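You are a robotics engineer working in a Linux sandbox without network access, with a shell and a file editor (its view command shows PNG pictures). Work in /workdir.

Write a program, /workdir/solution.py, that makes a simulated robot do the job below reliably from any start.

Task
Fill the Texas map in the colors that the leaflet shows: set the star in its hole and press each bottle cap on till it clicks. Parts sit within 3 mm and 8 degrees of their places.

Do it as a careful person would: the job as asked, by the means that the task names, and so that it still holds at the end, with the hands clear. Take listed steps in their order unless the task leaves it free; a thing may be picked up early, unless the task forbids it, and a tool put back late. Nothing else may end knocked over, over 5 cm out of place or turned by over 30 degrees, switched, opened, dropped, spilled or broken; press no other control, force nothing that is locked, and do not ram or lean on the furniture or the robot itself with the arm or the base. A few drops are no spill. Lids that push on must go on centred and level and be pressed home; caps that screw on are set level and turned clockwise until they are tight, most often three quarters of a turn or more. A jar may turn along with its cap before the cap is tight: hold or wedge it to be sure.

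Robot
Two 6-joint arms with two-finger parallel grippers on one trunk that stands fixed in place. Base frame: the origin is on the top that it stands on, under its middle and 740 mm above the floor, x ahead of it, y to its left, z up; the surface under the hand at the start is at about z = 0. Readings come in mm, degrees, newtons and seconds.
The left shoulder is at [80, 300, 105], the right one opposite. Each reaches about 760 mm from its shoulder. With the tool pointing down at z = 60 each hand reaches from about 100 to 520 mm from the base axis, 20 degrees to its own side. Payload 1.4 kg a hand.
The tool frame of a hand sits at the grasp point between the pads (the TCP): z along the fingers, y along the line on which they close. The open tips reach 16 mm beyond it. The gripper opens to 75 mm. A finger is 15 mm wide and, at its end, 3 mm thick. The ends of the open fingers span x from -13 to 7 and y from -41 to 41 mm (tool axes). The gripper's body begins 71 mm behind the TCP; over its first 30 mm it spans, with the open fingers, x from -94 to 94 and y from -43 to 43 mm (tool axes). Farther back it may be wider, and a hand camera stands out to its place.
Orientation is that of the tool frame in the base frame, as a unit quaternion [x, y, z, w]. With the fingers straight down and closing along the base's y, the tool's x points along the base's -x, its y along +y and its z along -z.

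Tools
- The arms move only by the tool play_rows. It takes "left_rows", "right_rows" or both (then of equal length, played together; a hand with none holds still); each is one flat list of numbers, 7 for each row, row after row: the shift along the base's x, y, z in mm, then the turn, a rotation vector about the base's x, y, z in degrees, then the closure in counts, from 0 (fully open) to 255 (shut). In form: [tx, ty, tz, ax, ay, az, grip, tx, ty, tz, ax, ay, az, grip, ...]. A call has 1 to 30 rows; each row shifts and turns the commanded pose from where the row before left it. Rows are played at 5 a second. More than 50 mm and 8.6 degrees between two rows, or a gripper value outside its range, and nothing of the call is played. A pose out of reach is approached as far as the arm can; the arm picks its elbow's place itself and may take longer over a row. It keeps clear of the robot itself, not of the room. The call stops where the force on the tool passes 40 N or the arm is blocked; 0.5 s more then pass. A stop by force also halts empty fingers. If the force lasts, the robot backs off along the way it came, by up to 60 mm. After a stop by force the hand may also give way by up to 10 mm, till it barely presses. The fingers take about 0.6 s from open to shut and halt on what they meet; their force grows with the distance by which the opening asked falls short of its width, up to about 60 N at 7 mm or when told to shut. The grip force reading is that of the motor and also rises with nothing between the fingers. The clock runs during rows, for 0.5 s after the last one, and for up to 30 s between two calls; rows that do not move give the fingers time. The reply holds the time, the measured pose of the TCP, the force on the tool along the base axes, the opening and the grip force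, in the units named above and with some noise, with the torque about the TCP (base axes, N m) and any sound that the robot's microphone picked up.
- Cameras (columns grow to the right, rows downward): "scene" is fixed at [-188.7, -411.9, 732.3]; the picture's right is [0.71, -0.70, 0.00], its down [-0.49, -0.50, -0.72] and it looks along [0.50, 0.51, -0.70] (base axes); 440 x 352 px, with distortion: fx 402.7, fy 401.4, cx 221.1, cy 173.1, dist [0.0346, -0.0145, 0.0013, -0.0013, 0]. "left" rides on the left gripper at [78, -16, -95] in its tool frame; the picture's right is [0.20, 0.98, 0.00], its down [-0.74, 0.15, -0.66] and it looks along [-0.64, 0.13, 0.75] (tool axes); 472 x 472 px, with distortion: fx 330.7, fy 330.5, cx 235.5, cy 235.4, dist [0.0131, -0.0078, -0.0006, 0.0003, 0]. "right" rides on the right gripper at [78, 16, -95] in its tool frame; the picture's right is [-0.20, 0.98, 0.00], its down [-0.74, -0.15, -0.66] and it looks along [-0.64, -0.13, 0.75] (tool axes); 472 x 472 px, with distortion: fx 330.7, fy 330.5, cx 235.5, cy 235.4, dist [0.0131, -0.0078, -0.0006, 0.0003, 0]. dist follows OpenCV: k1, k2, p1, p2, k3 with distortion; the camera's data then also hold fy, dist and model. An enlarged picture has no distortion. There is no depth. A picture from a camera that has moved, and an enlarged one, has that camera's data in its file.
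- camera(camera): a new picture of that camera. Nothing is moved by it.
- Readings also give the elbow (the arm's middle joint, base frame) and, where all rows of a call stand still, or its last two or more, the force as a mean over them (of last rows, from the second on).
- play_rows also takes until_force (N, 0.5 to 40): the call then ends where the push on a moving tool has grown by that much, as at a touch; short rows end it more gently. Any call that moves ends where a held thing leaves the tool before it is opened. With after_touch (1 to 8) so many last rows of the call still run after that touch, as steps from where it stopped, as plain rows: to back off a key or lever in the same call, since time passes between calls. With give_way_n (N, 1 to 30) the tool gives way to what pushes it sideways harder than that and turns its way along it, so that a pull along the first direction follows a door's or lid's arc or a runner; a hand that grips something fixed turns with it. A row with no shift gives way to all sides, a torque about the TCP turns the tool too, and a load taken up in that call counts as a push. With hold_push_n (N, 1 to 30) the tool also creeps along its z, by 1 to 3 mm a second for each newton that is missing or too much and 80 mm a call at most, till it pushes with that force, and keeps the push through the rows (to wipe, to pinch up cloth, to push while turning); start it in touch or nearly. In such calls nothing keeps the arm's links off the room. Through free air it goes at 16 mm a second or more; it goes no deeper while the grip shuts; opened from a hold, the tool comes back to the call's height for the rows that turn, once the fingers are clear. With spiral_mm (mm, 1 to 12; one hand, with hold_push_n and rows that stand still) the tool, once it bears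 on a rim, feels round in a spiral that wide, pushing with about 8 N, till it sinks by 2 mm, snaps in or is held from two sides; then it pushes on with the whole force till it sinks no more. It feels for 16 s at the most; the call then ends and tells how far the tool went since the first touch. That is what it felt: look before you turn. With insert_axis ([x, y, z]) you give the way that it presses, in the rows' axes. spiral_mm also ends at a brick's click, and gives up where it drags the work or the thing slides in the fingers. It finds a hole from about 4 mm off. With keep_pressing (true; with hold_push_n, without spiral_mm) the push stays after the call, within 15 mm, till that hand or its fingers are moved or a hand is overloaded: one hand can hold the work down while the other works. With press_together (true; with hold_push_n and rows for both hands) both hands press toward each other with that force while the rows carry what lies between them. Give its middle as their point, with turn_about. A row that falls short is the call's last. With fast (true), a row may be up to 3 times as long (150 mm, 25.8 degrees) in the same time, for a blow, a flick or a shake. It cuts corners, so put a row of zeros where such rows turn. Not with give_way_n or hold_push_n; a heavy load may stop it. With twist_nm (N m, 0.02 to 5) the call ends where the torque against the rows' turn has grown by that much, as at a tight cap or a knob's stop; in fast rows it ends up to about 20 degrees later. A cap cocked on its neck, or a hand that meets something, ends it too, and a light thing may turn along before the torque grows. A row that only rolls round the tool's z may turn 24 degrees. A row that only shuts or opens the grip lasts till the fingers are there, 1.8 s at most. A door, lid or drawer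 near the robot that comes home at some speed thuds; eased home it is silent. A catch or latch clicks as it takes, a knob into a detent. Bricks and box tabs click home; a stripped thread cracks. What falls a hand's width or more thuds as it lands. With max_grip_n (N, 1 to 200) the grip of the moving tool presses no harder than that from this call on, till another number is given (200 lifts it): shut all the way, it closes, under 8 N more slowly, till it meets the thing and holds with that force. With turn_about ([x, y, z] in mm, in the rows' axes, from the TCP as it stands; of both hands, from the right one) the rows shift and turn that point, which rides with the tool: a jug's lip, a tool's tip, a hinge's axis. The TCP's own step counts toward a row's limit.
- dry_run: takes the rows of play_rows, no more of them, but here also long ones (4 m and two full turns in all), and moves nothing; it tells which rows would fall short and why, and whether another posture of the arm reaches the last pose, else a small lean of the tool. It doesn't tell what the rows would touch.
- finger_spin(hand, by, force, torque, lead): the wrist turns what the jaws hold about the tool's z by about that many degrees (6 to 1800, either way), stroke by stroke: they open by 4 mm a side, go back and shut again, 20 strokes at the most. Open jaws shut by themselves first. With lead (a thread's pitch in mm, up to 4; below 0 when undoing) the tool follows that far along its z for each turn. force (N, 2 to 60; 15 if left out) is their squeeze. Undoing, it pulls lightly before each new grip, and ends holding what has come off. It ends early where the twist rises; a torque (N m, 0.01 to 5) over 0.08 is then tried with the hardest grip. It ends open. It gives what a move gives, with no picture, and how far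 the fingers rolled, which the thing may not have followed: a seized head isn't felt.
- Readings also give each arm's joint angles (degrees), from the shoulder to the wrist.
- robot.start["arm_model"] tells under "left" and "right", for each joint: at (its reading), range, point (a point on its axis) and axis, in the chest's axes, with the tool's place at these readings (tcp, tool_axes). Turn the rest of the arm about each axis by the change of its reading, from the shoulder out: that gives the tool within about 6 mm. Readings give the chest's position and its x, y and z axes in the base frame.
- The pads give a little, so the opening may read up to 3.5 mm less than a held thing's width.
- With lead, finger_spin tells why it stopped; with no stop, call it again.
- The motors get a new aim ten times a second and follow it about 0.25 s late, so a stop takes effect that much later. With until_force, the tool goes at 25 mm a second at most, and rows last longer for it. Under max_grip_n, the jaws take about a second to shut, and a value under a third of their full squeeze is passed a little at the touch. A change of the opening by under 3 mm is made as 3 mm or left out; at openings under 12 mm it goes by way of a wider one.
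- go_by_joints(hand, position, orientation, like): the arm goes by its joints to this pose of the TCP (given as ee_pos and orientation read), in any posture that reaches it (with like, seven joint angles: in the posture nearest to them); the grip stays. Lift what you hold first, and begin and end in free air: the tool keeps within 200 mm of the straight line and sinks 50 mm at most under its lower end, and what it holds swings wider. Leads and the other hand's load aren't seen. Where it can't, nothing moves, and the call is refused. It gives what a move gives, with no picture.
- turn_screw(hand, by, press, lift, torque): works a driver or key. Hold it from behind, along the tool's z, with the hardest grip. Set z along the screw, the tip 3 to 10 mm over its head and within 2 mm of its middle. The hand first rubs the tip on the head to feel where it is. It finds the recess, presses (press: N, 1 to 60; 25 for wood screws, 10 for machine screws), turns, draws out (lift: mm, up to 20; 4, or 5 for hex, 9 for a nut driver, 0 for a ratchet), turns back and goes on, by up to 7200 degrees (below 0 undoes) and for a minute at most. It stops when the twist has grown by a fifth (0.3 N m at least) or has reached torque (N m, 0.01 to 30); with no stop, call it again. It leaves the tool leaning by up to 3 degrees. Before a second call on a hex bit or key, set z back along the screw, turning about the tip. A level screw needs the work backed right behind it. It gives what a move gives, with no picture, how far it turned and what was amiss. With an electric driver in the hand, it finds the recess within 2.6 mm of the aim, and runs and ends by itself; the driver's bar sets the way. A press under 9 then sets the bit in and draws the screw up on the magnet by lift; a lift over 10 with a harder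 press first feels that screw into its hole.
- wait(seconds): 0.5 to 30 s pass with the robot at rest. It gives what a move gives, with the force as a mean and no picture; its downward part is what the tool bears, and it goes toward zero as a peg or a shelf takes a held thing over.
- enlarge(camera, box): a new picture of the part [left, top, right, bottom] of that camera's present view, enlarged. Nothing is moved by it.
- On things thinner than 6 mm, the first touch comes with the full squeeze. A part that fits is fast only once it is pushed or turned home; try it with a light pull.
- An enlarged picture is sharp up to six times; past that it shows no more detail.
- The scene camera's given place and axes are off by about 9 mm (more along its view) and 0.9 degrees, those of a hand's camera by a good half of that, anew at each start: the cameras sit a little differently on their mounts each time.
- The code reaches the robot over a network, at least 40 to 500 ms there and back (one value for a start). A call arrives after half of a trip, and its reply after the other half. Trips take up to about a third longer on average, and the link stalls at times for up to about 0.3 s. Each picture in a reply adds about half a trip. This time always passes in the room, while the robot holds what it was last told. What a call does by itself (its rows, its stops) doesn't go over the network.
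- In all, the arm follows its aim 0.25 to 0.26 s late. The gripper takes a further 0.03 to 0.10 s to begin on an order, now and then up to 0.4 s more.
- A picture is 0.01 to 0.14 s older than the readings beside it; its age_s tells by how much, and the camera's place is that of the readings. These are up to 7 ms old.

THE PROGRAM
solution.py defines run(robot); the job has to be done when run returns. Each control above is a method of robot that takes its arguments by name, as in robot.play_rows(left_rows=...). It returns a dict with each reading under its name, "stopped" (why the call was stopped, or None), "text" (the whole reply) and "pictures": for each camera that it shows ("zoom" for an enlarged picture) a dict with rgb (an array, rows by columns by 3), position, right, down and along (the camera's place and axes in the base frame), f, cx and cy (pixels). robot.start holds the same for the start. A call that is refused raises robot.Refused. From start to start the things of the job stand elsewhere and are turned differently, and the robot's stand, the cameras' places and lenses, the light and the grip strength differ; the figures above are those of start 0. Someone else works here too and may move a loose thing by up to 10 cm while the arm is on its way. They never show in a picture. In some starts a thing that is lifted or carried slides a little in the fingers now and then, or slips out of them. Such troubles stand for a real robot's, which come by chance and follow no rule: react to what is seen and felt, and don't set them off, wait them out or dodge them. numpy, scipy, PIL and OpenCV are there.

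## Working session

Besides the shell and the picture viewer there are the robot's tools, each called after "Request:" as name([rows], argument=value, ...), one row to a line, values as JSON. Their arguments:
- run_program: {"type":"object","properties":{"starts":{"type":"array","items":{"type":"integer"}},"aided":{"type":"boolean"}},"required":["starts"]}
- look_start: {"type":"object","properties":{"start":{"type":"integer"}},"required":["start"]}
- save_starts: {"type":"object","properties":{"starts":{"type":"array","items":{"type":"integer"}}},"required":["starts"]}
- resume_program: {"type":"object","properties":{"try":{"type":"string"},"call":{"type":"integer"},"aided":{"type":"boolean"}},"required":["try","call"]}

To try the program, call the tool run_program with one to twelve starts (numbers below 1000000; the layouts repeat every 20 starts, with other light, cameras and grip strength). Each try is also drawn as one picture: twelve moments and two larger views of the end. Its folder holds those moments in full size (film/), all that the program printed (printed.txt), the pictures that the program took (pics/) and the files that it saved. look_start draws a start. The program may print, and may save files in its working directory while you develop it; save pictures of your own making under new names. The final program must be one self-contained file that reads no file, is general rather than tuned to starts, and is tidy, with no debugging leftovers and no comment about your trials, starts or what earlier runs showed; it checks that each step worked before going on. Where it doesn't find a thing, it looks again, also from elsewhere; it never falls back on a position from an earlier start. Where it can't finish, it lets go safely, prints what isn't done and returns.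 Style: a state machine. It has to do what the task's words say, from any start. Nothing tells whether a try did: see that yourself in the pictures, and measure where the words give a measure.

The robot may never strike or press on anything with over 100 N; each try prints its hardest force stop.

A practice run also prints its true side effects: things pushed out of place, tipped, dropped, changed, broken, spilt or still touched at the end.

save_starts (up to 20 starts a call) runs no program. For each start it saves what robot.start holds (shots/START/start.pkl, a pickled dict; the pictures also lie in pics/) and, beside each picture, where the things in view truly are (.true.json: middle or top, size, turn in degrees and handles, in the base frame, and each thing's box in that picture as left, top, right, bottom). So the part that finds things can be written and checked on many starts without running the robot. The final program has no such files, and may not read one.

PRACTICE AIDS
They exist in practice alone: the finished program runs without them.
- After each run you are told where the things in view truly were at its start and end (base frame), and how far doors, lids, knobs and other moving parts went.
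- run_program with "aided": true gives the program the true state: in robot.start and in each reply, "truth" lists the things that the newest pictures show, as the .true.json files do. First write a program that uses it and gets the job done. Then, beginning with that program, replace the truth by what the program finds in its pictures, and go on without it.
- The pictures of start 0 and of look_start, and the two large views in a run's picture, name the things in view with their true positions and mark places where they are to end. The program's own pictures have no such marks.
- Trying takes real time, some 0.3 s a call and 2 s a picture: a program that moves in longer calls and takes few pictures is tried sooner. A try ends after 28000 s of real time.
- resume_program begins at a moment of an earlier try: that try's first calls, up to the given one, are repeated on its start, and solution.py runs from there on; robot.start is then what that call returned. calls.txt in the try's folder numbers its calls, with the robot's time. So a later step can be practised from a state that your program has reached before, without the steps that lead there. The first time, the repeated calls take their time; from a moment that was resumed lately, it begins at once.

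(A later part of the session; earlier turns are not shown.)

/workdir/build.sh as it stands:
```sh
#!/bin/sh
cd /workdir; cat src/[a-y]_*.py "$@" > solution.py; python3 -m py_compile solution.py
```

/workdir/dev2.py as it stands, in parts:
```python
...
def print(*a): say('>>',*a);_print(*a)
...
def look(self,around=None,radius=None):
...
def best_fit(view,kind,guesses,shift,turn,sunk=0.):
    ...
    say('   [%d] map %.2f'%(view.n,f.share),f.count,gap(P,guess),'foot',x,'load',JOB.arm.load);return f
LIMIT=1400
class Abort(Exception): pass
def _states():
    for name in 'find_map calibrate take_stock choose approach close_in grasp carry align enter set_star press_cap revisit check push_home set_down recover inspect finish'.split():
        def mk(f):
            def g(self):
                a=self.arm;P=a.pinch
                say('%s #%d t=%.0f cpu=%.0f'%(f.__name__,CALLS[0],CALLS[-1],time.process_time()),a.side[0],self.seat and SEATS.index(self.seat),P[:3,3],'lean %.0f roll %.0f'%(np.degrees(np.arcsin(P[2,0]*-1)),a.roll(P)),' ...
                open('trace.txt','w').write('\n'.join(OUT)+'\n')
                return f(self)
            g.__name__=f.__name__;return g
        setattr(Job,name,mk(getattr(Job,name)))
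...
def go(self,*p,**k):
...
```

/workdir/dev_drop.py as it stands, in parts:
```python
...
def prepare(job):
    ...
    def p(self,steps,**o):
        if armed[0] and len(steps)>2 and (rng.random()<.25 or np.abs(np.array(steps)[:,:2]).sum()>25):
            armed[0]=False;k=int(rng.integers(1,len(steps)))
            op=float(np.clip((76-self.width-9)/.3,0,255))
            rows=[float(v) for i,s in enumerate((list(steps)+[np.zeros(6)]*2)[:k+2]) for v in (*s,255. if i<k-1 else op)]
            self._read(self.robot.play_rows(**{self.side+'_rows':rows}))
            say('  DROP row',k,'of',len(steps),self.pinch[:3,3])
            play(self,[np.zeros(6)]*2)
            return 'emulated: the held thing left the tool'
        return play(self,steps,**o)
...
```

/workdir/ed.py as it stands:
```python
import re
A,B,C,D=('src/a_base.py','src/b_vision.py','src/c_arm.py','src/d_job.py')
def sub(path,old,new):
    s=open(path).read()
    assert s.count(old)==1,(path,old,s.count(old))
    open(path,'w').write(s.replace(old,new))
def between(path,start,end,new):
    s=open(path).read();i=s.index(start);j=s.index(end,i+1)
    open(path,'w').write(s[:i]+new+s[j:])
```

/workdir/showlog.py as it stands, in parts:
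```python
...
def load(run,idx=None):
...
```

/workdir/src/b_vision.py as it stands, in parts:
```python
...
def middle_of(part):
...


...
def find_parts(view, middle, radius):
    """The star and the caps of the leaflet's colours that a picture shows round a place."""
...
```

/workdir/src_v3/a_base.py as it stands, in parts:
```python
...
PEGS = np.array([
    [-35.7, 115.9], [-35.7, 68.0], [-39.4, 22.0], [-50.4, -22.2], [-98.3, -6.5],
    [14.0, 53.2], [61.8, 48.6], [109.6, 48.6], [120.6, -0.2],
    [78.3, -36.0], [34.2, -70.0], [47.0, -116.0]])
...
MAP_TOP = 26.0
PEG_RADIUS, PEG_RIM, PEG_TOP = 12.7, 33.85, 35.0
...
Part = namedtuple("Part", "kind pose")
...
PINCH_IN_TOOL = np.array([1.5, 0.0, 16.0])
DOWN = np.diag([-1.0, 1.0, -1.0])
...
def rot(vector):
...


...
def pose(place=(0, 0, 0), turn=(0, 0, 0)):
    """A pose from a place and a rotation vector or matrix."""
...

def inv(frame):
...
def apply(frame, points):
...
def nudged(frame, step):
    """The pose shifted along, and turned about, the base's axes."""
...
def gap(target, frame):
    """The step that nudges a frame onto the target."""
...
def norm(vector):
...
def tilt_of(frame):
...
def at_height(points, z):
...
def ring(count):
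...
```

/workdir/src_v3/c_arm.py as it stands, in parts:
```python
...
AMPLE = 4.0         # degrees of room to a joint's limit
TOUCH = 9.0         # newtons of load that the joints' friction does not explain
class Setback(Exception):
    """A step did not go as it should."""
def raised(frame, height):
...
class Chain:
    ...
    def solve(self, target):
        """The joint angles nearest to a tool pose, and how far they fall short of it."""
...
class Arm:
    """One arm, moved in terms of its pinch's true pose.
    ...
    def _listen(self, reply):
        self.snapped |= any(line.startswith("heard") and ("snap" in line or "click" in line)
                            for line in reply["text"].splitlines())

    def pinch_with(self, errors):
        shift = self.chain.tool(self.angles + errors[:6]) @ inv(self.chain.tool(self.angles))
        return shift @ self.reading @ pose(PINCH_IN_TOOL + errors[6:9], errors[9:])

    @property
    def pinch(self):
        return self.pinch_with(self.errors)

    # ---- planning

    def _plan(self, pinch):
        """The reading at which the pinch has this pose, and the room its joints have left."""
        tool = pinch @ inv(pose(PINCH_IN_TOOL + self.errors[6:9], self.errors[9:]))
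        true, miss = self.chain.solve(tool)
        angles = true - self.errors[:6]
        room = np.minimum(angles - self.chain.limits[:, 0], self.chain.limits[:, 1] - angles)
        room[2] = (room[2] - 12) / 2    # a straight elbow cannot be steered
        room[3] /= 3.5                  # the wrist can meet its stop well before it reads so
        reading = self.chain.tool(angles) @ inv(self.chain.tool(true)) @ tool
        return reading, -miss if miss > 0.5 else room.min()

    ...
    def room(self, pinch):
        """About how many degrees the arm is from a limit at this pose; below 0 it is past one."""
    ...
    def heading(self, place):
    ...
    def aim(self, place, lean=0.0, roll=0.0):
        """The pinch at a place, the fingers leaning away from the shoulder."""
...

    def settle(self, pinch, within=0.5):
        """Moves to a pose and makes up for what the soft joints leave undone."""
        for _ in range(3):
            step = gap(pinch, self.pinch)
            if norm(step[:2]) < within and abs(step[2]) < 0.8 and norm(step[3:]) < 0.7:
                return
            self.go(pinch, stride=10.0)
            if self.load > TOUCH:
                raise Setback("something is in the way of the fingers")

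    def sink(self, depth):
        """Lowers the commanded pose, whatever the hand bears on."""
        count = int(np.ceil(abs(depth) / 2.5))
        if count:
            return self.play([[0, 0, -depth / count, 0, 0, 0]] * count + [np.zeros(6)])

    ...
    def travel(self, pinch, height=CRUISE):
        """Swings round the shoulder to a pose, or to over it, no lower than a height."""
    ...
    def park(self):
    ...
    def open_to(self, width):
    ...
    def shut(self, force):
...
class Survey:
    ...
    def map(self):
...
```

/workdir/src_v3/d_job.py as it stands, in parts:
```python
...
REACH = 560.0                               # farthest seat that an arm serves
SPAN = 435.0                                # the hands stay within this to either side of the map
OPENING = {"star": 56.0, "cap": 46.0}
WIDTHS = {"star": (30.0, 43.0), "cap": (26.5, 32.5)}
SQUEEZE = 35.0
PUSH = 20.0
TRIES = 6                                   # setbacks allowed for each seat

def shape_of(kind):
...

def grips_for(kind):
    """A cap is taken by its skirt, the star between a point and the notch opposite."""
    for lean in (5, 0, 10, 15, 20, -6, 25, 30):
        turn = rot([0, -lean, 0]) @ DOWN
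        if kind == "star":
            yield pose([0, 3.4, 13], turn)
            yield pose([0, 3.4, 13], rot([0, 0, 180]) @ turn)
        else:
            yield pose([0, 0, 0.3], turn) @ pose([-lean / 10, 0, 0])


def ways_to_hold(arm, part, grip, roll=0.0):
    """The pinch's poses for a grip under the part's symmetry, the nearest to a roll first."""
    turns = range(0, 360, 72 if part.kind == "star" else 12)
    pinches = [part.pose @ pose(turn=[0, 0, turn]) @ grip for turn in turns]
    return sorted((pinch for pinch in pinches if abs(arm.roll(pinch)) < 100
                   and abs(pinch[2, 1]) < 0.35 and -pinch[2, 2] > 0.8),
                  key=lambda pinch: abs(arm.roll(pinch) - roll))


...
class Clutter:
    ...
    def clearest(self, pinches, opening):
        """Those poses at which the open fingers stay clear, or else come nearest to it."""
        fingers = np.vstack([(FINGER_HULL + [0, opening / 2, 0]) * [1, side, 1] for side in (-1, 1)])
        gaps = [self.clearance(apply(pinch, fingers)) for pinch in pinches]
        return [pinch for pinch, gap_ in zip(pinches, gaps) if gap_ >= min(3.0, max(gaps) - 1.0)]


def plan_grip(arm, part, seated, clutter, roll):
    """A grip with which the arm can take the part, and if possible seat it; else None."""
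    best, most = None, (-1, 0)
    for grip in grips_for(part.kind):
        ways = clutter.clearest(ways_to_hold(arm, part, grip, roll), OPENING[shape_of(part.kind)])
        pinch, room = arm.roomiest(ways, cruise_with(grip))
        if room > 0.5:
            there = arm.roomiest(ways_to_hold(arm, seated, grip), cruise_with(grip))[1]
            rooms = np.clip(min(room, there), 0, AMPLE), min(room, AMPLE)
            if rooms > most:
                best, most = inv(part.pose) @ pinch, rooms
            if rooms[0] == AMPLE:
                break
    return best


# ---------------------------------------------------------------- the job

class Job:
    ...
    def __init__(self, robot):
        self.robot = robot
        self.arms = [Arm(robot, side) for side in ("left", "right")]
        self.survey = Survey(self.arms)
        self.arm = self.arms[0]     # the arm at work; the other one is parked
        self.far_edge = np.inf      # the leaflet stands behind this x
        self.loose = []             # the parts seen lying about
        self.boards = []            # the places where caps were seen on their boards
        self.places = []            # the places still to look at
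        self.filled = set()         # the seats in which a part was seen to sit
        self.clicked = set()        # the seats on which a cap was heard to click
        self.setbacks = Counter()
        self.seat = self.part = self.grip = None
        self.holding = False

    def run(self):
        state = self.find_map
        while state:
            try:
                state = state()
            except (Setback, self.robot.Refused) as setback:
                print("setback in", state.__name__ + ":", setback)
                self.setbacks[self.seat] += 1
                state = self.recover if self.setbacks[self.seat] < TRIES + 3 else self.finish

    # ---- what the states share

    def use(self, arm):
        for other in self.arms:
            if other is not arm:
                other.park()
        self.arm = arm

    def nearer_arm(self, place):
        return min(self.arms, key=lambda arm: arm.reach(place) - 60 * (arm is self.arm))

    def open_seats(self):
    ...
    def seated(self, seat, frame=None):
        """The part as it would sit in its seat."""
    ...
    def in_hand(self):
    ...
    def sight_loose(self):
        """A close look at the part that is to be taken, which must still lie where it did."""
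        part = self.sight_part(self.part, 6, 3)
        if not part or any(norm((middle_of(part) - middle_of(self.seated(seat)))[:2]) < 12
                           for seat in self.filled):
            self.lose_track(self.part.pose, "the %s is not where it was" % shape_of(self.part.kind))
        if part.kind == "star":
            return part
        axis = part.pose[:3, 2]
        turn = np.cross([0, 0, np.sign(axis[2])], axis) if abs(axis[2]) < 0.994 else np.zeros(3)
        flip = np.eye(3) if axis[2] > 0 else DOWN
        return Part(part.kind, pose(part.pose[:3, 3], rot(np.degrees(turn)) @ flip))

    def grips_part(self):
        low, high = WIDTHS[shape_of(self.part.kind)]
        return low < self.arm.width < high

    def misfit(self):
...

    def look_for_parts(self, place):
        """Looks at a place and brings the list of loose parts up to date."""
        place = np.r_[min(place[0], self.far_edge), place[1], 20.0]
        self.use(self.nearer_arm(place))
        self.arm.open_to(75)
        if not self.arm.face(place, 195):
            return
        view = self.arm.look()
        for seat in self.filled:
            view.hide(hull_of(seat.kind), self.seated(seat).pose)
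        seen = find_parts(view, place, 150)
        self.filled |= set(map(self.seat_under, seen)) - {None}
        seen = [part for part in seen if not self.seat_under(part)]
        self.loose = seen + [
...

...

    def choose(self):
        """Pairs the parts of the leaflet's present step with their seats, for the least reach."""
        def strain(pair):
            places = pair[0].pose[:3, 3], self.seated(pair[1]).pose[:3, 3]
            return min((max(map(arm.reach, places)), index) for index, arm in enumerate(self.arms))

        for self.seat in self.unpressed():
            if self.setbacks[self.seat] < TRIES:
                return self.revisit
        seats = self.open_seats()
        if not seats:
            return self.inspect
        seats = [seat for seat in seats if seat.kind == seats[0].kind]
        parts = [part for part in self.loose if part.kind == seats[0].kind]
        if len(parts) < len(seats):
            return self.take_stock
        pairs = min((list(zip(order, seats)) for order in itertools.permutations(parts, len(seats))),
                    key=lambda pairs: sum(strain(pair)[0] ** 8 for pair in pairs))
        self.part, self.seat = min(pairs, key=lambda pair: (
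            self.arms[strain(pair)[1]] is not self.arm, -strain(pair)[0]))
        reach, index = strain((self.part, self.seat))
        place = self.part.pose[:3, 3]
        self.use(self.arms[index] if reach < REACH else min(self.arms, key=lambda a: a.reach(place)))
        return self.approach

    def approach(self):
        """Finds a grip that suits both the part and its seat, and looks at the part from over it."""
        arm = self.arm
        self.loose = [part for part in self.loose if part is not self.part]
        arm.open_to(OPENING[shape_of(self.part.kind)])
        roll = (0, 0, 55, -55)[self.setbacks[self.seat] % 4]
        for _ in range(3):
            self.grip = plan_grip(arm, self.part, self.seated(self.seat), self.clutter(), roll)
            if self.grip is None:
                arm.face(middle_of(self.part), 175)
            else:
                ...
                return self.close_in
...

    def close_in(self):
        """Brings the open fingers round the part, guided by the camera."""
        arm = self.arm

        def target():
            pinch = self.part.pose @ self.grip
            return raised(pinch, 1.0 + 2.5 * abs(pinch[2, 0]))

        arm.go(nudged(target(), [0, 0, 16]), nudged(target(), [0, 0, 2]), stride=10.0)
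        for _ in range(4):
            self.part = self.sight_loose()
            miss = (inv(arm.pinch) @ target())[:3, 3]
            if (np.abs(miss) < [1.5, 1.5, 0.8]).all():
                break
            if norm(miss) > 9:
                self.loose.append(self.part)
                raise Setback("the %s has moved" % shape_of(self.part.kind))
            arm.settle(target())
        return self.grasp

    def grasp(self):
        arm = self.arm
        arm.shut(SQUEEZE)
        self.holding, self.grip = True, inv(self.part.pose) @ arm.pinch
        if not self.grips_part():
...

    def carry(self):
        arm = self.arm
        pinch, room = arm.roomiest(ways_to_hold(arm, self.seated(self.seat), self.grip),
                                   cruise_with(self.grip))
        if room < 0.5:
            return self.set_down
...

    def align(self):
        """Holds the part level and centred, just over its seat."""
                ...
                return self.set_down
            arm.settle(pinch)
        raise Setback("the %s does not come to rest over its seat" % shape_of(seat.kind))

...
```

View /workdir/runs/024_start23/film.png

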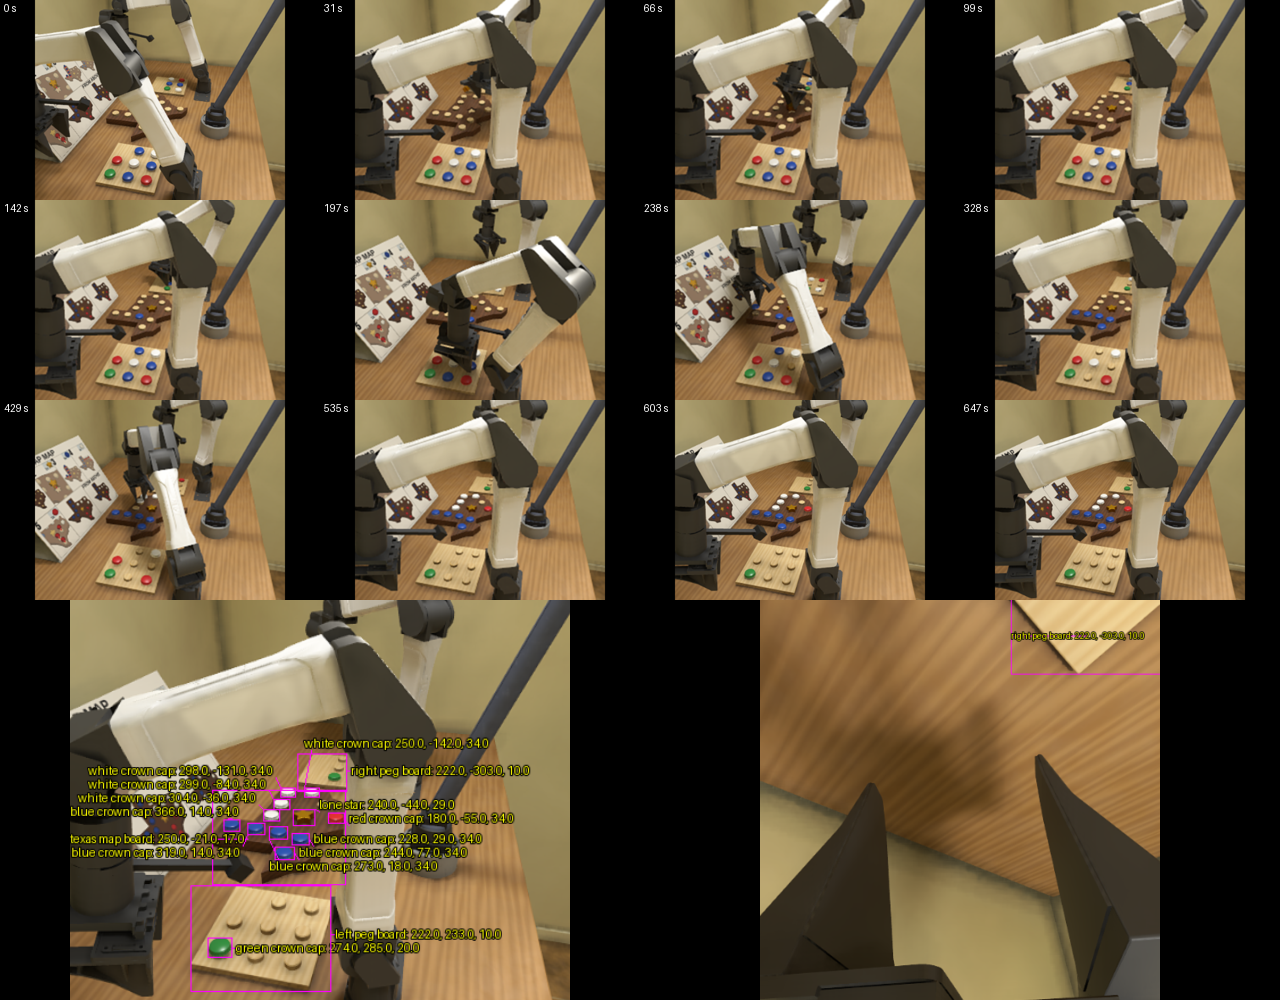

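```bash
cd /workdir && grep -A12 "DROP row 2 of 10" runs/024_start20/trace.txt | cut -c1-150 | head -5; grep -n "no grip" -B2 runs/024_start20/trace.txt | grep zoom | tail -3;  grep -n "no grip" -B2 runs/024_start32/trace.txt | grep zoom | tail -2; grep -n "no grip" -B2 runs/024_start35/trace.txt | grep zoom | tail -2; sed -n '/DROP row 4 of 10/,$p' runs/024_start26/trace.txt | grep "zoom\|wide\|setback\|recover" | cut -c1-150 | head -40;  sed -n '/DROP row 12 of 15/,$p' runs/024_start29/trace.txt | grep "zoom\|wide\|setback\|recover" | cut -c1-150 | head -14
```

```text
  DROP row 2 of 10 [379.2 156.8  54.5]
>> setback in carry: emulated: the held thing left the tool
recover #224 t=349 cpu=16 l 2 [379.1 156.8  54.2] lean 10 roll -1 load 0.8 w 0.0
take_stock #226 t=352 cpu=16 l 2 [379.1 156.7  54.2] lean 10 roll -1 load -0.1 w 12.0
choose #226 t=352 cpu=16 l 2 [379.1 156.7  54.2] lean 10 roll -1 load -0.1 w 12.0
287-   [115] zoom blue 1 1.00 105 [ 355.9 -165.7   13. ] tilt 145.9 hand [ 7.3  2.8 44. ] 14.0 w 45.5
294-   [117] zoom blue 1 1.00 105 [ 356.1 -165.3   13.4] tilt 145.9 hand [ 6.8  3.5 43.7] 14.1 w 45.5
295-   [118] zoom blue 1 1.00 105 [ 355.8 -165.1   13.1] tilt 145.9 hand [ 8.3  4.6 44.9] 14.0 w 45.5
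334-   [125] zoom blue 1 1.00 105 [417.  129.4   7.7] tilt 179.7 hand [-5.9 -0.3 56.7] -0.3 w 46.1
335-   [126] zoom blue 1 1.00 105 [416.9 129.6   7.6] tilt 179.5 hand [-5.3  0.7 58.1] -0.3 w 46.1
435-   [171] zoom white 1 1.00 105 [ 311.1 -136.4    8.3] tilt 179.6 hand [-4.  -0.8 47.1] 0.7 w 46.0
436-   [172] zoom white 1 1.00 105 [ 310.6 -136.4    8.1] tilt 179.6 hand [-4.  -0.8 47.2] 0.3 w 46.0
>> setback in carry: emulated: the held thing left the tool
recover #406 t=391 cpu=15 l 12 [399.  104.9  56.3] lean 10 roll -2 load 0.2 w 0.0
   [170] wide red 10 0.83 86 [558.6  55.   10.3] tilt 32.6 hand [-163.    39.9  105.4] -21.4 w 73.9
   [171] zoom red 1 NONE [558.4  53.4  12.9]
   [171] zoom red 11 0.85 83 [633.3  42.3 -28. ] tilt 18.2 hand [-51.7  29.5 130.1] -10.0 w 45.8
   [172] zoom red 1 NONE [632.4  42.5 -25.2]
   [172] zoom red 11 NONE [632.4  42.5 -25.2]
>> setback in approach: the cap is not where it was
recover #415 t=400 cpu=17 l 12 [524.5  62.9  62.4] lean 28 roll 1 load 7.4 w 45.8
   [174] wide blue 10 0.99 94 [ 258.1 -308.2   13.6] tilt 2.7 hand [ 0.2 69.1 68.8] -1.2 w 73.9
   [174] wide red 10 1.00 95 [ 205.3 -360.    15.5] tilt 2.0 hand [-10.9  -4.   66.8] -2.3 w 73.9
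   [175] wide star 30 NONE [422.2  57.3  20. ]
   [175] wide blue 10 1.00 62 [269.6 170.6   0.1] tilt 8.2 hand [ 34.  -64.5  88.3] -0.9 w 73.9
   [175] wide red 10 1.00 93 [352.7 176.5  10.8] tilt 1.8 hand [-5.   9.2 77.7] -1.8 w 73.9
   [176] wide blue 10 0.98 86 [218.6 229.3  17.5] tilt 4.4 hand [ 19.5 -38.2  74. ] -3.4 w 73.9
   [176] wide blue 10 1.00 72 [270.6 176.   14.7] tilt 1.1 hand [  -2.3 -109.3   76.6] -0.1 w 73.9
   [176] wide blue 10 1.00 98 [272.5 280.3  16.3] tilt 1.8 hand [-51.7 -17.4  75.1] -1.7 w 73.9
   [176] wide red 10 1.00 95 [219.5 280.7  19.1] tilt 6.3 hand [-4.7  7.2 72.5] -6.0 w 73.9
   [177] zoom red 1 1.00 97 [352.7 174.5  11. ] tilt 1.0 hand [10.9 -3.1 42.8] -9.5 w 46.1
   [178] zoom red 1 0.98 97 [352.9 173.4  10.4] tilt 0.8 hand [ 0.1 -2.5  3.1] -10.8 w 46.1
>> setback in close_in: something is in the way of the fingers
recover #435 t=433 cpu=19 l 12 [351.6 175.9  12. ] lean 10 roll 59 load 9.9 w 46.1
   [179] wide star 30 NONE [422.2  57.2  20. ]
   [179] wide blue 10 1.00 64 [269.7 171.6   1.8] tilt 10.0 hand [ 34.4 -63.   90.7] -2.4 w 73.9
   [179] wide red 10 0.99 92 [352.4 177.2  12.1] tilt 2.1 hand [-4.1 10.3 80.2] -2.0 w 73.9
   [180] zoom red 1 1.00 99 [220.9 281.9  17. ] tilt 1.2 hand [ 8.2  2.2 36.1] -11.9 w 46.1
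   [181] zoom red 1 1.00 99 [221.8 281.1  16.9] tilt 0.9 hand [0.7 1.8 2.9] -11.1 w 46.1
   [182] zoom red 1 1.00 101 [221.7 281.5  16.9] tilt 1.0 hand [1.  0.3 0.3] -10.7 w 46.1
   [184] zoom red 1 0.97 71 [418.8  26.7  57.7] tilt 0.9 hand [0.9 0.2 0.2] -10.7 w 29.4
   [186] zoom red 1 0.99 73 [417.8  27.4  35.7] tilt 0.6 hand [0.6 0.2 0.8] -10.5 w 29.4
   [188] zoom red 1 0.97 72 [417.6  26.8  38.3] tilt 0.3 hand [0.6 0.2 0.7] -10.5 w 29.4
   [190] zoom red 1 0.97 72 [417.8  27.7  31.5] tilt 0.3 hand [0.6 0.2 0.7] -10.5 w 29.4
   [192] zoom red 1 0.98 97 [417.3  27.4  31.4] tilt 0.6 hand [ 4.3  0.  23.2] -10.7 w 41.0
   [193] zoom red 1 1.00 97 [352.6 175.6  11.4] tilt 1.0 hand [ 1.9 -2.5 42.9] -3.7 w 45.1
   [194] zoom red 1 1.00 99 [352.9 174.   10.2] tilt 0.8 hand [-0.9 -1.3  5.4] -5.8 w 45.1
>> setback in close_in: something is in the way of the fingers
recover #481 t=487 cpu=22 l 10 [352.4 173.8  11.5] lean 5 roll -1 load 9.5 w 45.1
   [195] wide star 30 NONE [419.5  56.3  20. ]
   [195] wide blue 10 1.00 67 [269.4 170.1   0.9] tilt 9.0 hand [ 32.3 -67.6  89.3] -4.0 w 74.2
   [195] wide red 10 0.96 91 [352.2 176.3  12. ] tilt 2.7 hand [-6.4  5.9 78.4] -2.6 w 74.2
>> setback in carry: emulated: the held thing left the tool
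recover #508 t=597 cpu=26 l 12 [218.8 -36.9  58.5] lean 5 roll -3 load 0.1 w 0.0
   [199] wide red 10 0.97 98 [286.4  20.6  28.5] tilt 1.4 hand [-88.5 -33.5  59.9] -0.9 w 74.1
   [200] zoom red 1 0.96 93 [287.1  21.8  27.9] tilt 1.3 hand [ 1.4  3.2 38.1] -5.6 w 45.9
   [201] zoom red 1 0.99 98 [287.1  21.   26.8] tilt 0.9 hand [ 0.3 -0.7  2.7] -5.4 w 45.9
   [202] zoom red 1 1.00 99 [286.1  20.6  26. ] tilt 0.8 hand [ 0.2 -0.9  1.8] -5.7 w 45.9
>> setback in close_in: something is in the way of the fingers
recover #525 t=627 cpu=26 l 12 [286.7  21.1  27.7] lean 5 roll 3 load 10.7 w 45.9
   [209] wide star 30 NONE [ 298.  -140.2   20. ]
   [211] wide star 30 NONE [440.5   2.4  20. ]
   [216] wide red 10 1.00 46 [287.1  21.2  26.5] tilt 0.8 hand [49.6 57.4 50.9] -9.9 w 74.1
   [217] zoom red 1 0.98 95 [286.8  21.3  27.2] tilt 1.1 hand [ 1.4 -0.6 37.5] -6.0 w 45.9
   [218] zoom red 1 0.99 99 [286.7  20.7  26.3] tilt 0.9 hand [2.7 1.  2.3] -5.4 w 45.9
   [219] zoom red 1 0.97 96 [285.4  20.2  25.9] tilt 1.0 hand [2.7 0.6 1.1] -6.2 w 45.9
```

```bash
cd /workdir && cat > slides.py <<'E'
import re,sys,glob,numpy as np
for f in sorted(sum((glob.glob(p+'/trace.txt') for p in sys.argv[1:]),[])):
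    last=None;state=None;out=[];first=False
    for l in open(f):
        m=re.match(r'(\w+) #',l)
        if m:
            state=m.group(1)
            if state=='approach': last=None
            continue
        m=re.match(r'\s+\[(\d+)\] zoom (\w+) \d+ [\d.]+ \d+ \[.*?\] tilt [\d.]+ hand \[(.*?)\] (\S+) w',l)
        if m and state in('close_in','align','enter'):
            v=np.r_[np.array(m.group(3).split(),float),float(m.group(4))]
            if last is not None and state!='close_in':
                d=v-last
                if abs(d[0])>1.8 or abs(d[2])>1.8 or abs(d[3])>4: out.append(f'{m.group(1)}{state[0]}:{m.group(2)} {d[0]:.1f},{d[2]:.1f},{d[3]:.0f}')
            last=v
    print(f.split('/')[1],out)
E
python3 slides.py 'runs/02[1-3]*'; ls runs/014_start2; ls -d runs/*_start2
```

```text
021_start4 []
022_start0 ['21e:star 2.6,-3.1,-1', '23e:star -2.2,2.7,0', '25e:star 1.8,-2.1,-0', '64e:blue 1.2,-2.0,-1', '66e:blue 1.8,-3.0,-2', '66e:blue 1.5,-2.3,-2', '68e:blue -3.6,5.8,0', '70e:blue 1.1,-2.1,-1', '70e:blue 1.9,-3.0,-2', '73a:blue -3.6,6.0,3']
022_start1 ['148a:white 3.7,-0.2,0']
022_start11 []
022_start12 ['12a:star -0.5,1.9,0', '145a:red 0.2,2.2,-1']
022_start14 ['58a:blue 5.5,-8.2,-5', '60e:blue -5.3,7.9,5']
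022_start17 []
022_start19 ['60e:blue 2.3,-3.4,-3', '62e:blue -1.2,1.9,1', '70e:blue -2.8,4.1,-5']
022_start4 []
023_start10 ['121a:white -0.3,2.0,-2']
023_start13 []
023_start15 []
023_start16 []
023_start18 ['75a:blue 0.6,3.6,-3']
023_start3 []
023_start5 []
023_start7 []
pics
printed.txt
solution.py
runs/007_start2
runs/011_start2
runs/012_start2
runs/013_start2
runs/014_start2
runs/015_start2
runs/016_start2
runs/017_start2
runs/018_start2
runs/019_start2
```

```bash
cd /workdir && cat lib.py | head -30; cat > t_meet.py <<'E'
from lib import *
class R: pass
r=R();r.start=pickle.load(open('shots/0/start.pkl','rb'))
L,Rr=Arm(r,'left'),Arm(r,'right')
for giver,taker in((L,Rr),(Rr,L)):
  for z in(170,200,230,260):
    row=[]
    for x in(180,220,260,300,340):
        cap=pose([x,0,z],rot([0,0,-90*giver.sign])@rot([0,-90,0])@DOWN)
        g=[giver.room(cap@pose([0,0,2],[0,l,0])) for l in(0,20,-20)]
        t=cap@pose(turn=[0,0,-90*giver.sign])@pose([0,0,.3],rot([0,-10,0])@DOWN)
        row.append('%5.0f %3.0f %3.0f|%3.0f %3.0f'%(*g,taker.room(t),taker.room(t@pose([0,0,-60]))))
    print(giver.side,z,row)
cap=pose([280,0,220],rot([0,0,-90])@rot([0,-90,0])@DOWN);print(L.chain.solve(cap@inv(pose(PINCH_IN_TOOL))))
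t=cap@pose(turn=[0,0,-90])@pose([0,0,.3],rot([0,-10,0])@DOWN);print(Rr.chain.solve(t@inv(pose(PINCH_IN_TOOL))),apply(t@Rr.mount,[0,0,0]))
E
python3 t_meet.py
```

```text
import glob
for _f in sorted(glob.glob('/workdir/src/[a-y]_*.py')): exec(compile(open(_f).read(),_f,'exec'))
import pickle,json,time
np.set_printoptions(precision=2,suppress=True,linewidth=220)
def truth(s):
    th={}
    for c in ['scene','left','right']:
        for t in json.load(open(f'shots/{s}/pics/000_{c}.true.json'))['things']: th[(t['name'],tuple(t['centre']))]=t
    return list(th.values())
def draw(view,outline,P,col=(0,255,0),im=None,k=1):
    if im is None:
        im=np.clip((np.clip(view.image,0,255)/255)**.75*270,0,255).astype('u1'); im[view.hidden>0]=im[view.hidden>0]*.6+[0,0,60]
        if k!=1: im=cv2.resize(im,None,fx=k,fy=k,interpolation=cv2.INTER_CUBIC)
    t=outline(apply(inv(P),view.camera[:3,3]))
    for u in view.project(t[:,:3],P): cv2.circle(im,tuple(np.rint(((u+.5)*k-.5)*4).astype(int)),4,col,-1,cv2.LINE_AA,2)
    return im
def sheet(ims,out='v/a.png',cols=4,size=472):
    ims=[cv2.resize(i,(size,size*i.shape[0]//i.shape[1]),interpolation=cv2.INTER_AREA) for i in ims]
    h=max(i.shape[0] for i in ims);ims=[np.pad(i,((0,h-i.shape[0]),(0,0),(0,0))) for i in ims]
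    ims+=[ims[0]*0]*(-len(ims)%cols)
    cv2.imwrite(out,np.vstack([np.hstack(ims[i:i+cols]) for i in range(0,len(ims),cols)])[...,::-1])
left 170 ['   -0  11 -116| -6 -19', '    2  13 -154| -3  -5', '    5  16 -165|  0  -1', '    8  19 -165|  4   1', '   11  21 -159|  7  -5']
left 200 ['    3  14 -58| -3  -4', '    5  16 -92| -1  -2', '    7  19 -111|  2   1', '   10  20 -120|  6   1', '   13  19 -122|  9  -5']
left 230 ['    6  18  -3|  0  -1', '    7  19 -32|  2   1', '   10  19 -61|  5   3', '   13  18 -78|  8   1', '   15  17 -86| 11  -5']
left 260 ['    9  17  -1|  3   3', '   11  17   1|  5   4', '   13  17 -17|  7   3', '   16  16 -39| 10   1', '   17  15 -52| 11  -5']
right 170 ['   -0  11 -116| -5 -19', '    2  13 -153| -3  -5', '    5  16 -165|  0  -1', '    8  19 -164|  4   1', '   11  21 -159|  7  -5']
right 200 ['    3  14 -58| -3  -4', '    5  16 -92| -1  -2', '    7  19 -111|  2   1', '   10  20 -120|  6   1', '   13  19 -122|  9  -5']
right 230 ['    6  18  -3|  0  -1', '    7  19 -32|  2   1', '   10  19 -61|  5   3', '   13  18 -78|  8   1', '   15  17 -86| 11  -5']
right 260 ['    9  17  -1|  3   3', '   11  17   1|  5   4', '   13  17 -17|  7   3', '   16  16 -40| 10   1', '   17  15 -53| 11  -5']
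(array([ 28.17, -17.49, 142.47, -34.96,  28.17,   0.  ]), np.float64(0.00040759674463426135))
(array([ 28.46, -15.06, 152.46, -47.4 ,  18.46, -90.  ]), np.float64(0.0037391279023728046)) [373.88 -95.85 204.58]
```

```bash
cd /workdir && python3 - <<'E'
from ed import *
between(C,'    def settle(self','    def sink(','''    def settle(self, pinch):
        """Moves to a pose, making up for the soft joints. Tells whether the way was free."""
        for _ in range(3):
            step = gap(pinch, self.pinch)
            if norm(step[:2]) < 0.5 and abs(step[2]) < 0.8 and norm(step[3:]) < 0.7:
                break
            self.go(pinch, stride=10.0)
            if self.load > TOUCH:
                return False
        return True

    def ease_off(self):
        """Lifts the hand till it barely bears on what is under it."""
        for _ in range(6):
            if self.load > TOUCH / 3:
                self.sink(-1.2)

''')
sub(D,'TRIES = 6  ','TRIES = 8  ')
sub(D,'''OPENING = {''','''MEETING = (280.0, 0.0, 250.0)               # where a cap passes from one hand to the other
OPENING = {''')
between(D,'def grips_for(kind):','def ways_to_hold','''def upside_down(part):
    return part.kind != "star" and tilt_of(part.pose) > 90


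def grips_for(part):
    """A cap is taken by its skirt, the star between a point and the notch opposite."""
    skirt = pose([0, 0, 2], DOWN) if upside_down(part) else pose([0, 0, 0.3])
    for lean in (5, 0, 10, 15, 20, -6, 25, 30):
        turn = rot([0, -lean, 0]) @ DOWN
        if part.kind == "star":
            yield pose([0, 3.4, 13], turn)
            yield pose([0, 3.4, 13], rot([0, 0, 180]) @ turn)
        else:
            yield skirt @ pose(turn=turn) @ pose([-lean / 10, 0, 0])


''')
sub(D,'for grip in grips_for(part.kind):','for grip in grips_for(part):')
sub(D,'''        return [pinch for pinch, gap_ in zip(pinches, gaps) if gap_ >= min(3.0, max(gaps) - 1.0)]''',
'''        return [pinch for pinch, free in zip(pinches, gaps) if free >= min(3.0, max(gaps) - 1.0)]''')
sub(D,'''# ---------------------------------------------------------------- the job
''','''def plan_meeting(giver, taker, held):
    """The giver's pinch, and the taker's grip across the one held, for a cap to change hands."""
    def room(plan):
        pinch, grip = plan
        return min(giver.room(pinch), taker.room(pinch @ inv(held) @ grip), 2 * AMPLE)

    toward = -90 * giver.sign - giver.heading(MEETING)
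    pinches = [giver.aim(MEETING, lean, toward) @ pose(turn=[0, 0, roll])
               for lean in (90, 80) for roll in (0, 45, -45, 90, -90)]
    across = np.degrees(np.arctan2(held[1, 1], held[0, 1]))
    grips = [pose([0, 0, 0.3], rot([0, 0, across + turn]) @ rot([0, -5, 0]) @ DOWN)
             for turn in (0, 180)]
    return max(itertools.product(pinches, grips), key=room)


# ---------------------------------------------------------------- the job
''')
sub(D,'''        self.setbacks = Counter()
''','''        self.setbacks = Counter()   # how often each seat was missed
        self.troubles = []          # where the part was at each setback
''')
sub(D,'''                self.setbacks[self.seat] += 1
                state = self.recover''','''                self.setbacks[self.seat] += 1
                self.troubles += [middle_of(self.part)] if self.part else []
                state = self.recover''')
between(D,'    def use(self, arm):','    def nearer_arm','''    @property
    def idle_arm(self):
        return next(arm for arm in self.arms if arm is not self.arm)

    def use(self, arm):
        self.arm = arm
        self.idle_arm.park()

''')
sub(D,'''        if not part or any(norm((middle_of(part) - middle_of(self.seated(seat)))[:2]) < 12
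                           for seat in self.filled):
''','''        if (not part or norm(middle_of(part) - middle_of(self.part)) > 45
                or any(norm((middle_of(part) - middle_of(self.seated(seat)))[:2]) < 12
                       for seat in self.filled)):
''')
sub(D,'''    def grips_part(self):
        low, high = WIDTHS[shape_of(self.part.kind)]
        return low < self.arm.width < high
''','''    def grips_part(self, arm=None):
        low, high = WIDTHS[shape_of(self.part.kind)]
        return low < (arm or self.arm).width < high
''')
sub(D,'''    def look_for_parts(self, place):''','''    def is_false(self, part, eye):
        """Whether a cap is but a picture on the leaflet, or a bare peg that seems farther off."""
        middle = middle_of(part)
        on_sight = middle + (eye - middle) * (PEG_TOP - middle[2]) / (eye[2] - middle[2])
        off_pegs = norm(apply(self.survey.map, at_height(PEGS, PEG_TOP)) - on_sight).min()
        return part.kind != "star" and (middle[0] > self.far_edge + 40
                                        or middle[2] < MAP_TOP - 6 and off_pegs < 12)

    def look_for_parts(self, place):''')
sub(D,'''        seen = find_parts(view, place, 150)
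''','''        seen = [part for part in find_parts(view, place, 150)
                if not self.is_false(part, view.camera[:3, 3])]
''')
between(D,'    def choose(self):','    def approach(self):','''    def choose(self):
        """Pairs the parts of the leaflet's present step with their seats, for the least reach."""
        def strain(pair):
            places = pair[0].pose[:3, 3], self.seated(pair[1]).pose[:3, 3]
            return min((max(map(arm.reach, places)), index) for index, arm in enumerate(self.arms))

        def rank(pair):
            reach, index = strain(pair)
            lies_on_map = pair[0].pose[2, 3] > MAP_TOP - 2
            return not lies_on_map, self.arms[index] is not self.arm, -reach

        def trouble(part):
            return sum(norm(place - middle_of(part)) < 20 for place in self.troubles)

        unpressed = [seat for seat in self.unpressed() if self.setbacks[seat] < TRIES]
        if unpressed:
            self.seat = unpressed[0]
            return self.revisit
        seats = self.open_seats()
        if not seats:
            return self.inspect
        seats = [seat for seat in seats if seat.kind == seats[0].kind]
        parts = sorted((part for part in self.loose if part.kind == seats[0].kind), key=trouble)
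        if len(parts) < len(seats):
            return self.take_stock
        pairs = min((list(zip(parts, order)) for order in itertools.permutations(seats)),
                    key=lambda pairs: sum(strain(pair)[0] ** 8 for pair in pairs))
        self.part, self.seat = min(pairs, key=rank)
        reach, index = strain((self.part, self.seat))
        nearest = min(self.arms, key=lambda arm: arm.reach(self.part.pose[:3, 3]))
        self.use(self.arms[index] if reach < REACH else nearest)
        return self.approach

''')
sub(D,"roll = (0, 0, 55, -55)[self.setbacks[self.seat] % 4]","roll = (0, 0, 55, -55, 25, -25, 0, 55)[self.setbacks[self.seat] % 8]")
between(D,'    def close_in(self):','    def grasp(self):','''    def close_in(self):
        """Brings the open fingers round the part, guided by the camera."""
        arm = self.arm
        target = self.part.pose @ self.grip
        floor = 1.0 + 2.5 * abs(target[2, 0])
        target = raised(target, floor)
        arm.go(nudged(target, [0, 0, 16]), nudged(target, [0, 0, 3]), stride=10.0)
        for _ in range(5):
            self.part = self.sight_loose()
            target = raised(self.part.pose @ self.grip, floor)
            miss = (inv(arm.pinch) @ target)[:3, 3]
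            if (np.abs(miss) < [1.5, 1.5, 0.8]).all():
                break
            if norm(miss) > 10:
                self.loose.append(self.part)
                raise Setback("the %s has moved" % shape_of(self.part.kind))
            if not arm.settle(target):
                arm.ease_off()
                floor = arm.pinch[2, 3]
                if floor > target[2, 3] + 4:
                    raise Setback("something is in the way of the fingers")
        return self.grasp

''')
sub(D,'''    def carry(self):
        arm = self.arm
''','''    def carry(self):
        arm = self.arm
        if upside_down(self.in_hand()):
            return self.hand_over
''')
sub(D,'''    def align(self):''','''    def hand_over(self):
        """Turns a cap over by passing it to the other hand, fingers to fingers."""
        giver, taker = self.arm, self.idle_arm
        pinch, grip = plan_meeting(giver, taker, self.grip)
        giver.travel(pinch)
        cap = self.in_hand()
        taker.open_to(OPENING["cap"])
        taker.travel(cap.pose @ grip @ pose([0, 0, -45]))
        try:
            for back in (18, 3, 0, 0, 0, 0, 0):
                guesses = [cap.pose @ pose(shift) for shift in ((0, 0, 0), *(12 * ring(6)))]
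                fit = best_fit(taker.look(middle_of(cap), 40), cap.kind, guesses, 6, 4)
                if not fit:
                    raise Setback("the other hand does not see the cap")
                cap = Part(cap.kind, fit.pose)
                if (np.abs(inv(taker.pinch) @ cap.pose @ grip)[:3, 3] < 1.2).all():
                    break
                taker.go(cap.pose @ grip @ pose([0, 0, -back]), stride=10.0)
            taker.shut(SQUEEZE)
            if not self.grips_part(taker):
                raise Setback("the other hand missed the cap")
            self.arm, self.grip = taker, inv(cap.pose) @ taker.pinch
        finally:
            self.idle_arm.open_to(OPENING["cap"])
            self.idle_arm.go(self.idle_arm.pinch @ pose([0, 0, -50]), stride=12.0)
            self.idle_arm.park()
        return self.carry

    def align(self):''')
sub(D,'''            arm.settle(pinch)
        raise Setback("the %s does not come''','''            if not arm.settle(pinch):
                raise Setback("something is in the way of the %s" % shape_of(seat.kind))
        raise Setback("the %s does not come''')
E
sed -i "s/close_in grasp carry align/close_in grasp carry hand_over align/" dev2.py
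sed -i 's/(rng.random()<.25 or np.abs(np.array(steps)\[:,:2\]).sum()>25)/np.abs(np.array(steps)[:,:2]).sum()>25/; s/DROPS=4/DROPS=5/' dev_drop.py; sed -i 's/^LIMIT=1400/LIMIT=1800/' dev2.py; cat dev_drop.py; ./build.sh dev2.py dev_drop.py
```

```text
# ======== practice only: lets parts fall during the carry to exercise the recovery
DROPS=5
def prepare(job):
    rng=np.random.default_rng(int(abs(job.robot.start['pictures']['scene']['position'][0])*1000))
    when=set(rng.choice(13,DROPS,replace=False));n=[0];armed=[False];seen=set()
    carry=Job.carry
    def c(self):
        if self.seat not in seen:
            seen.add(self.seat);armed[0]=(len(seen)-1) in when
        try: return carry(self)
        finally: armed[0]=False
    c.__name__='carry';Job.carry=c
    play=Arm.play
    def p(self,steps,**o):
        if armed[0] and len(steps)>2 and np.abs(np.array(steps)[:,:2]).sum()>25:
            armed[0]=False;k=int(rng.integers(1,len(steps)))
            op=float(np.clip((76-self.width-9)/.3,0,255))
            rows=[float(v) for i,s in enumerate((list(steps)+[np.zeros(6)]*2)[:k+2]) for v in (*s,255. if i<k-1 else op)]
            self._read(self.robot.play_rows(**{self.side+'_rows':rows}))
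            say('  DROP row',k,'of',len(steps),self.pinch[:3,3])
            play(self,[np.zeros(6)]*2)
            return 'emulated: the held thing left the tool'
        return play(self,steps,**o)
    Arm.play=p
```

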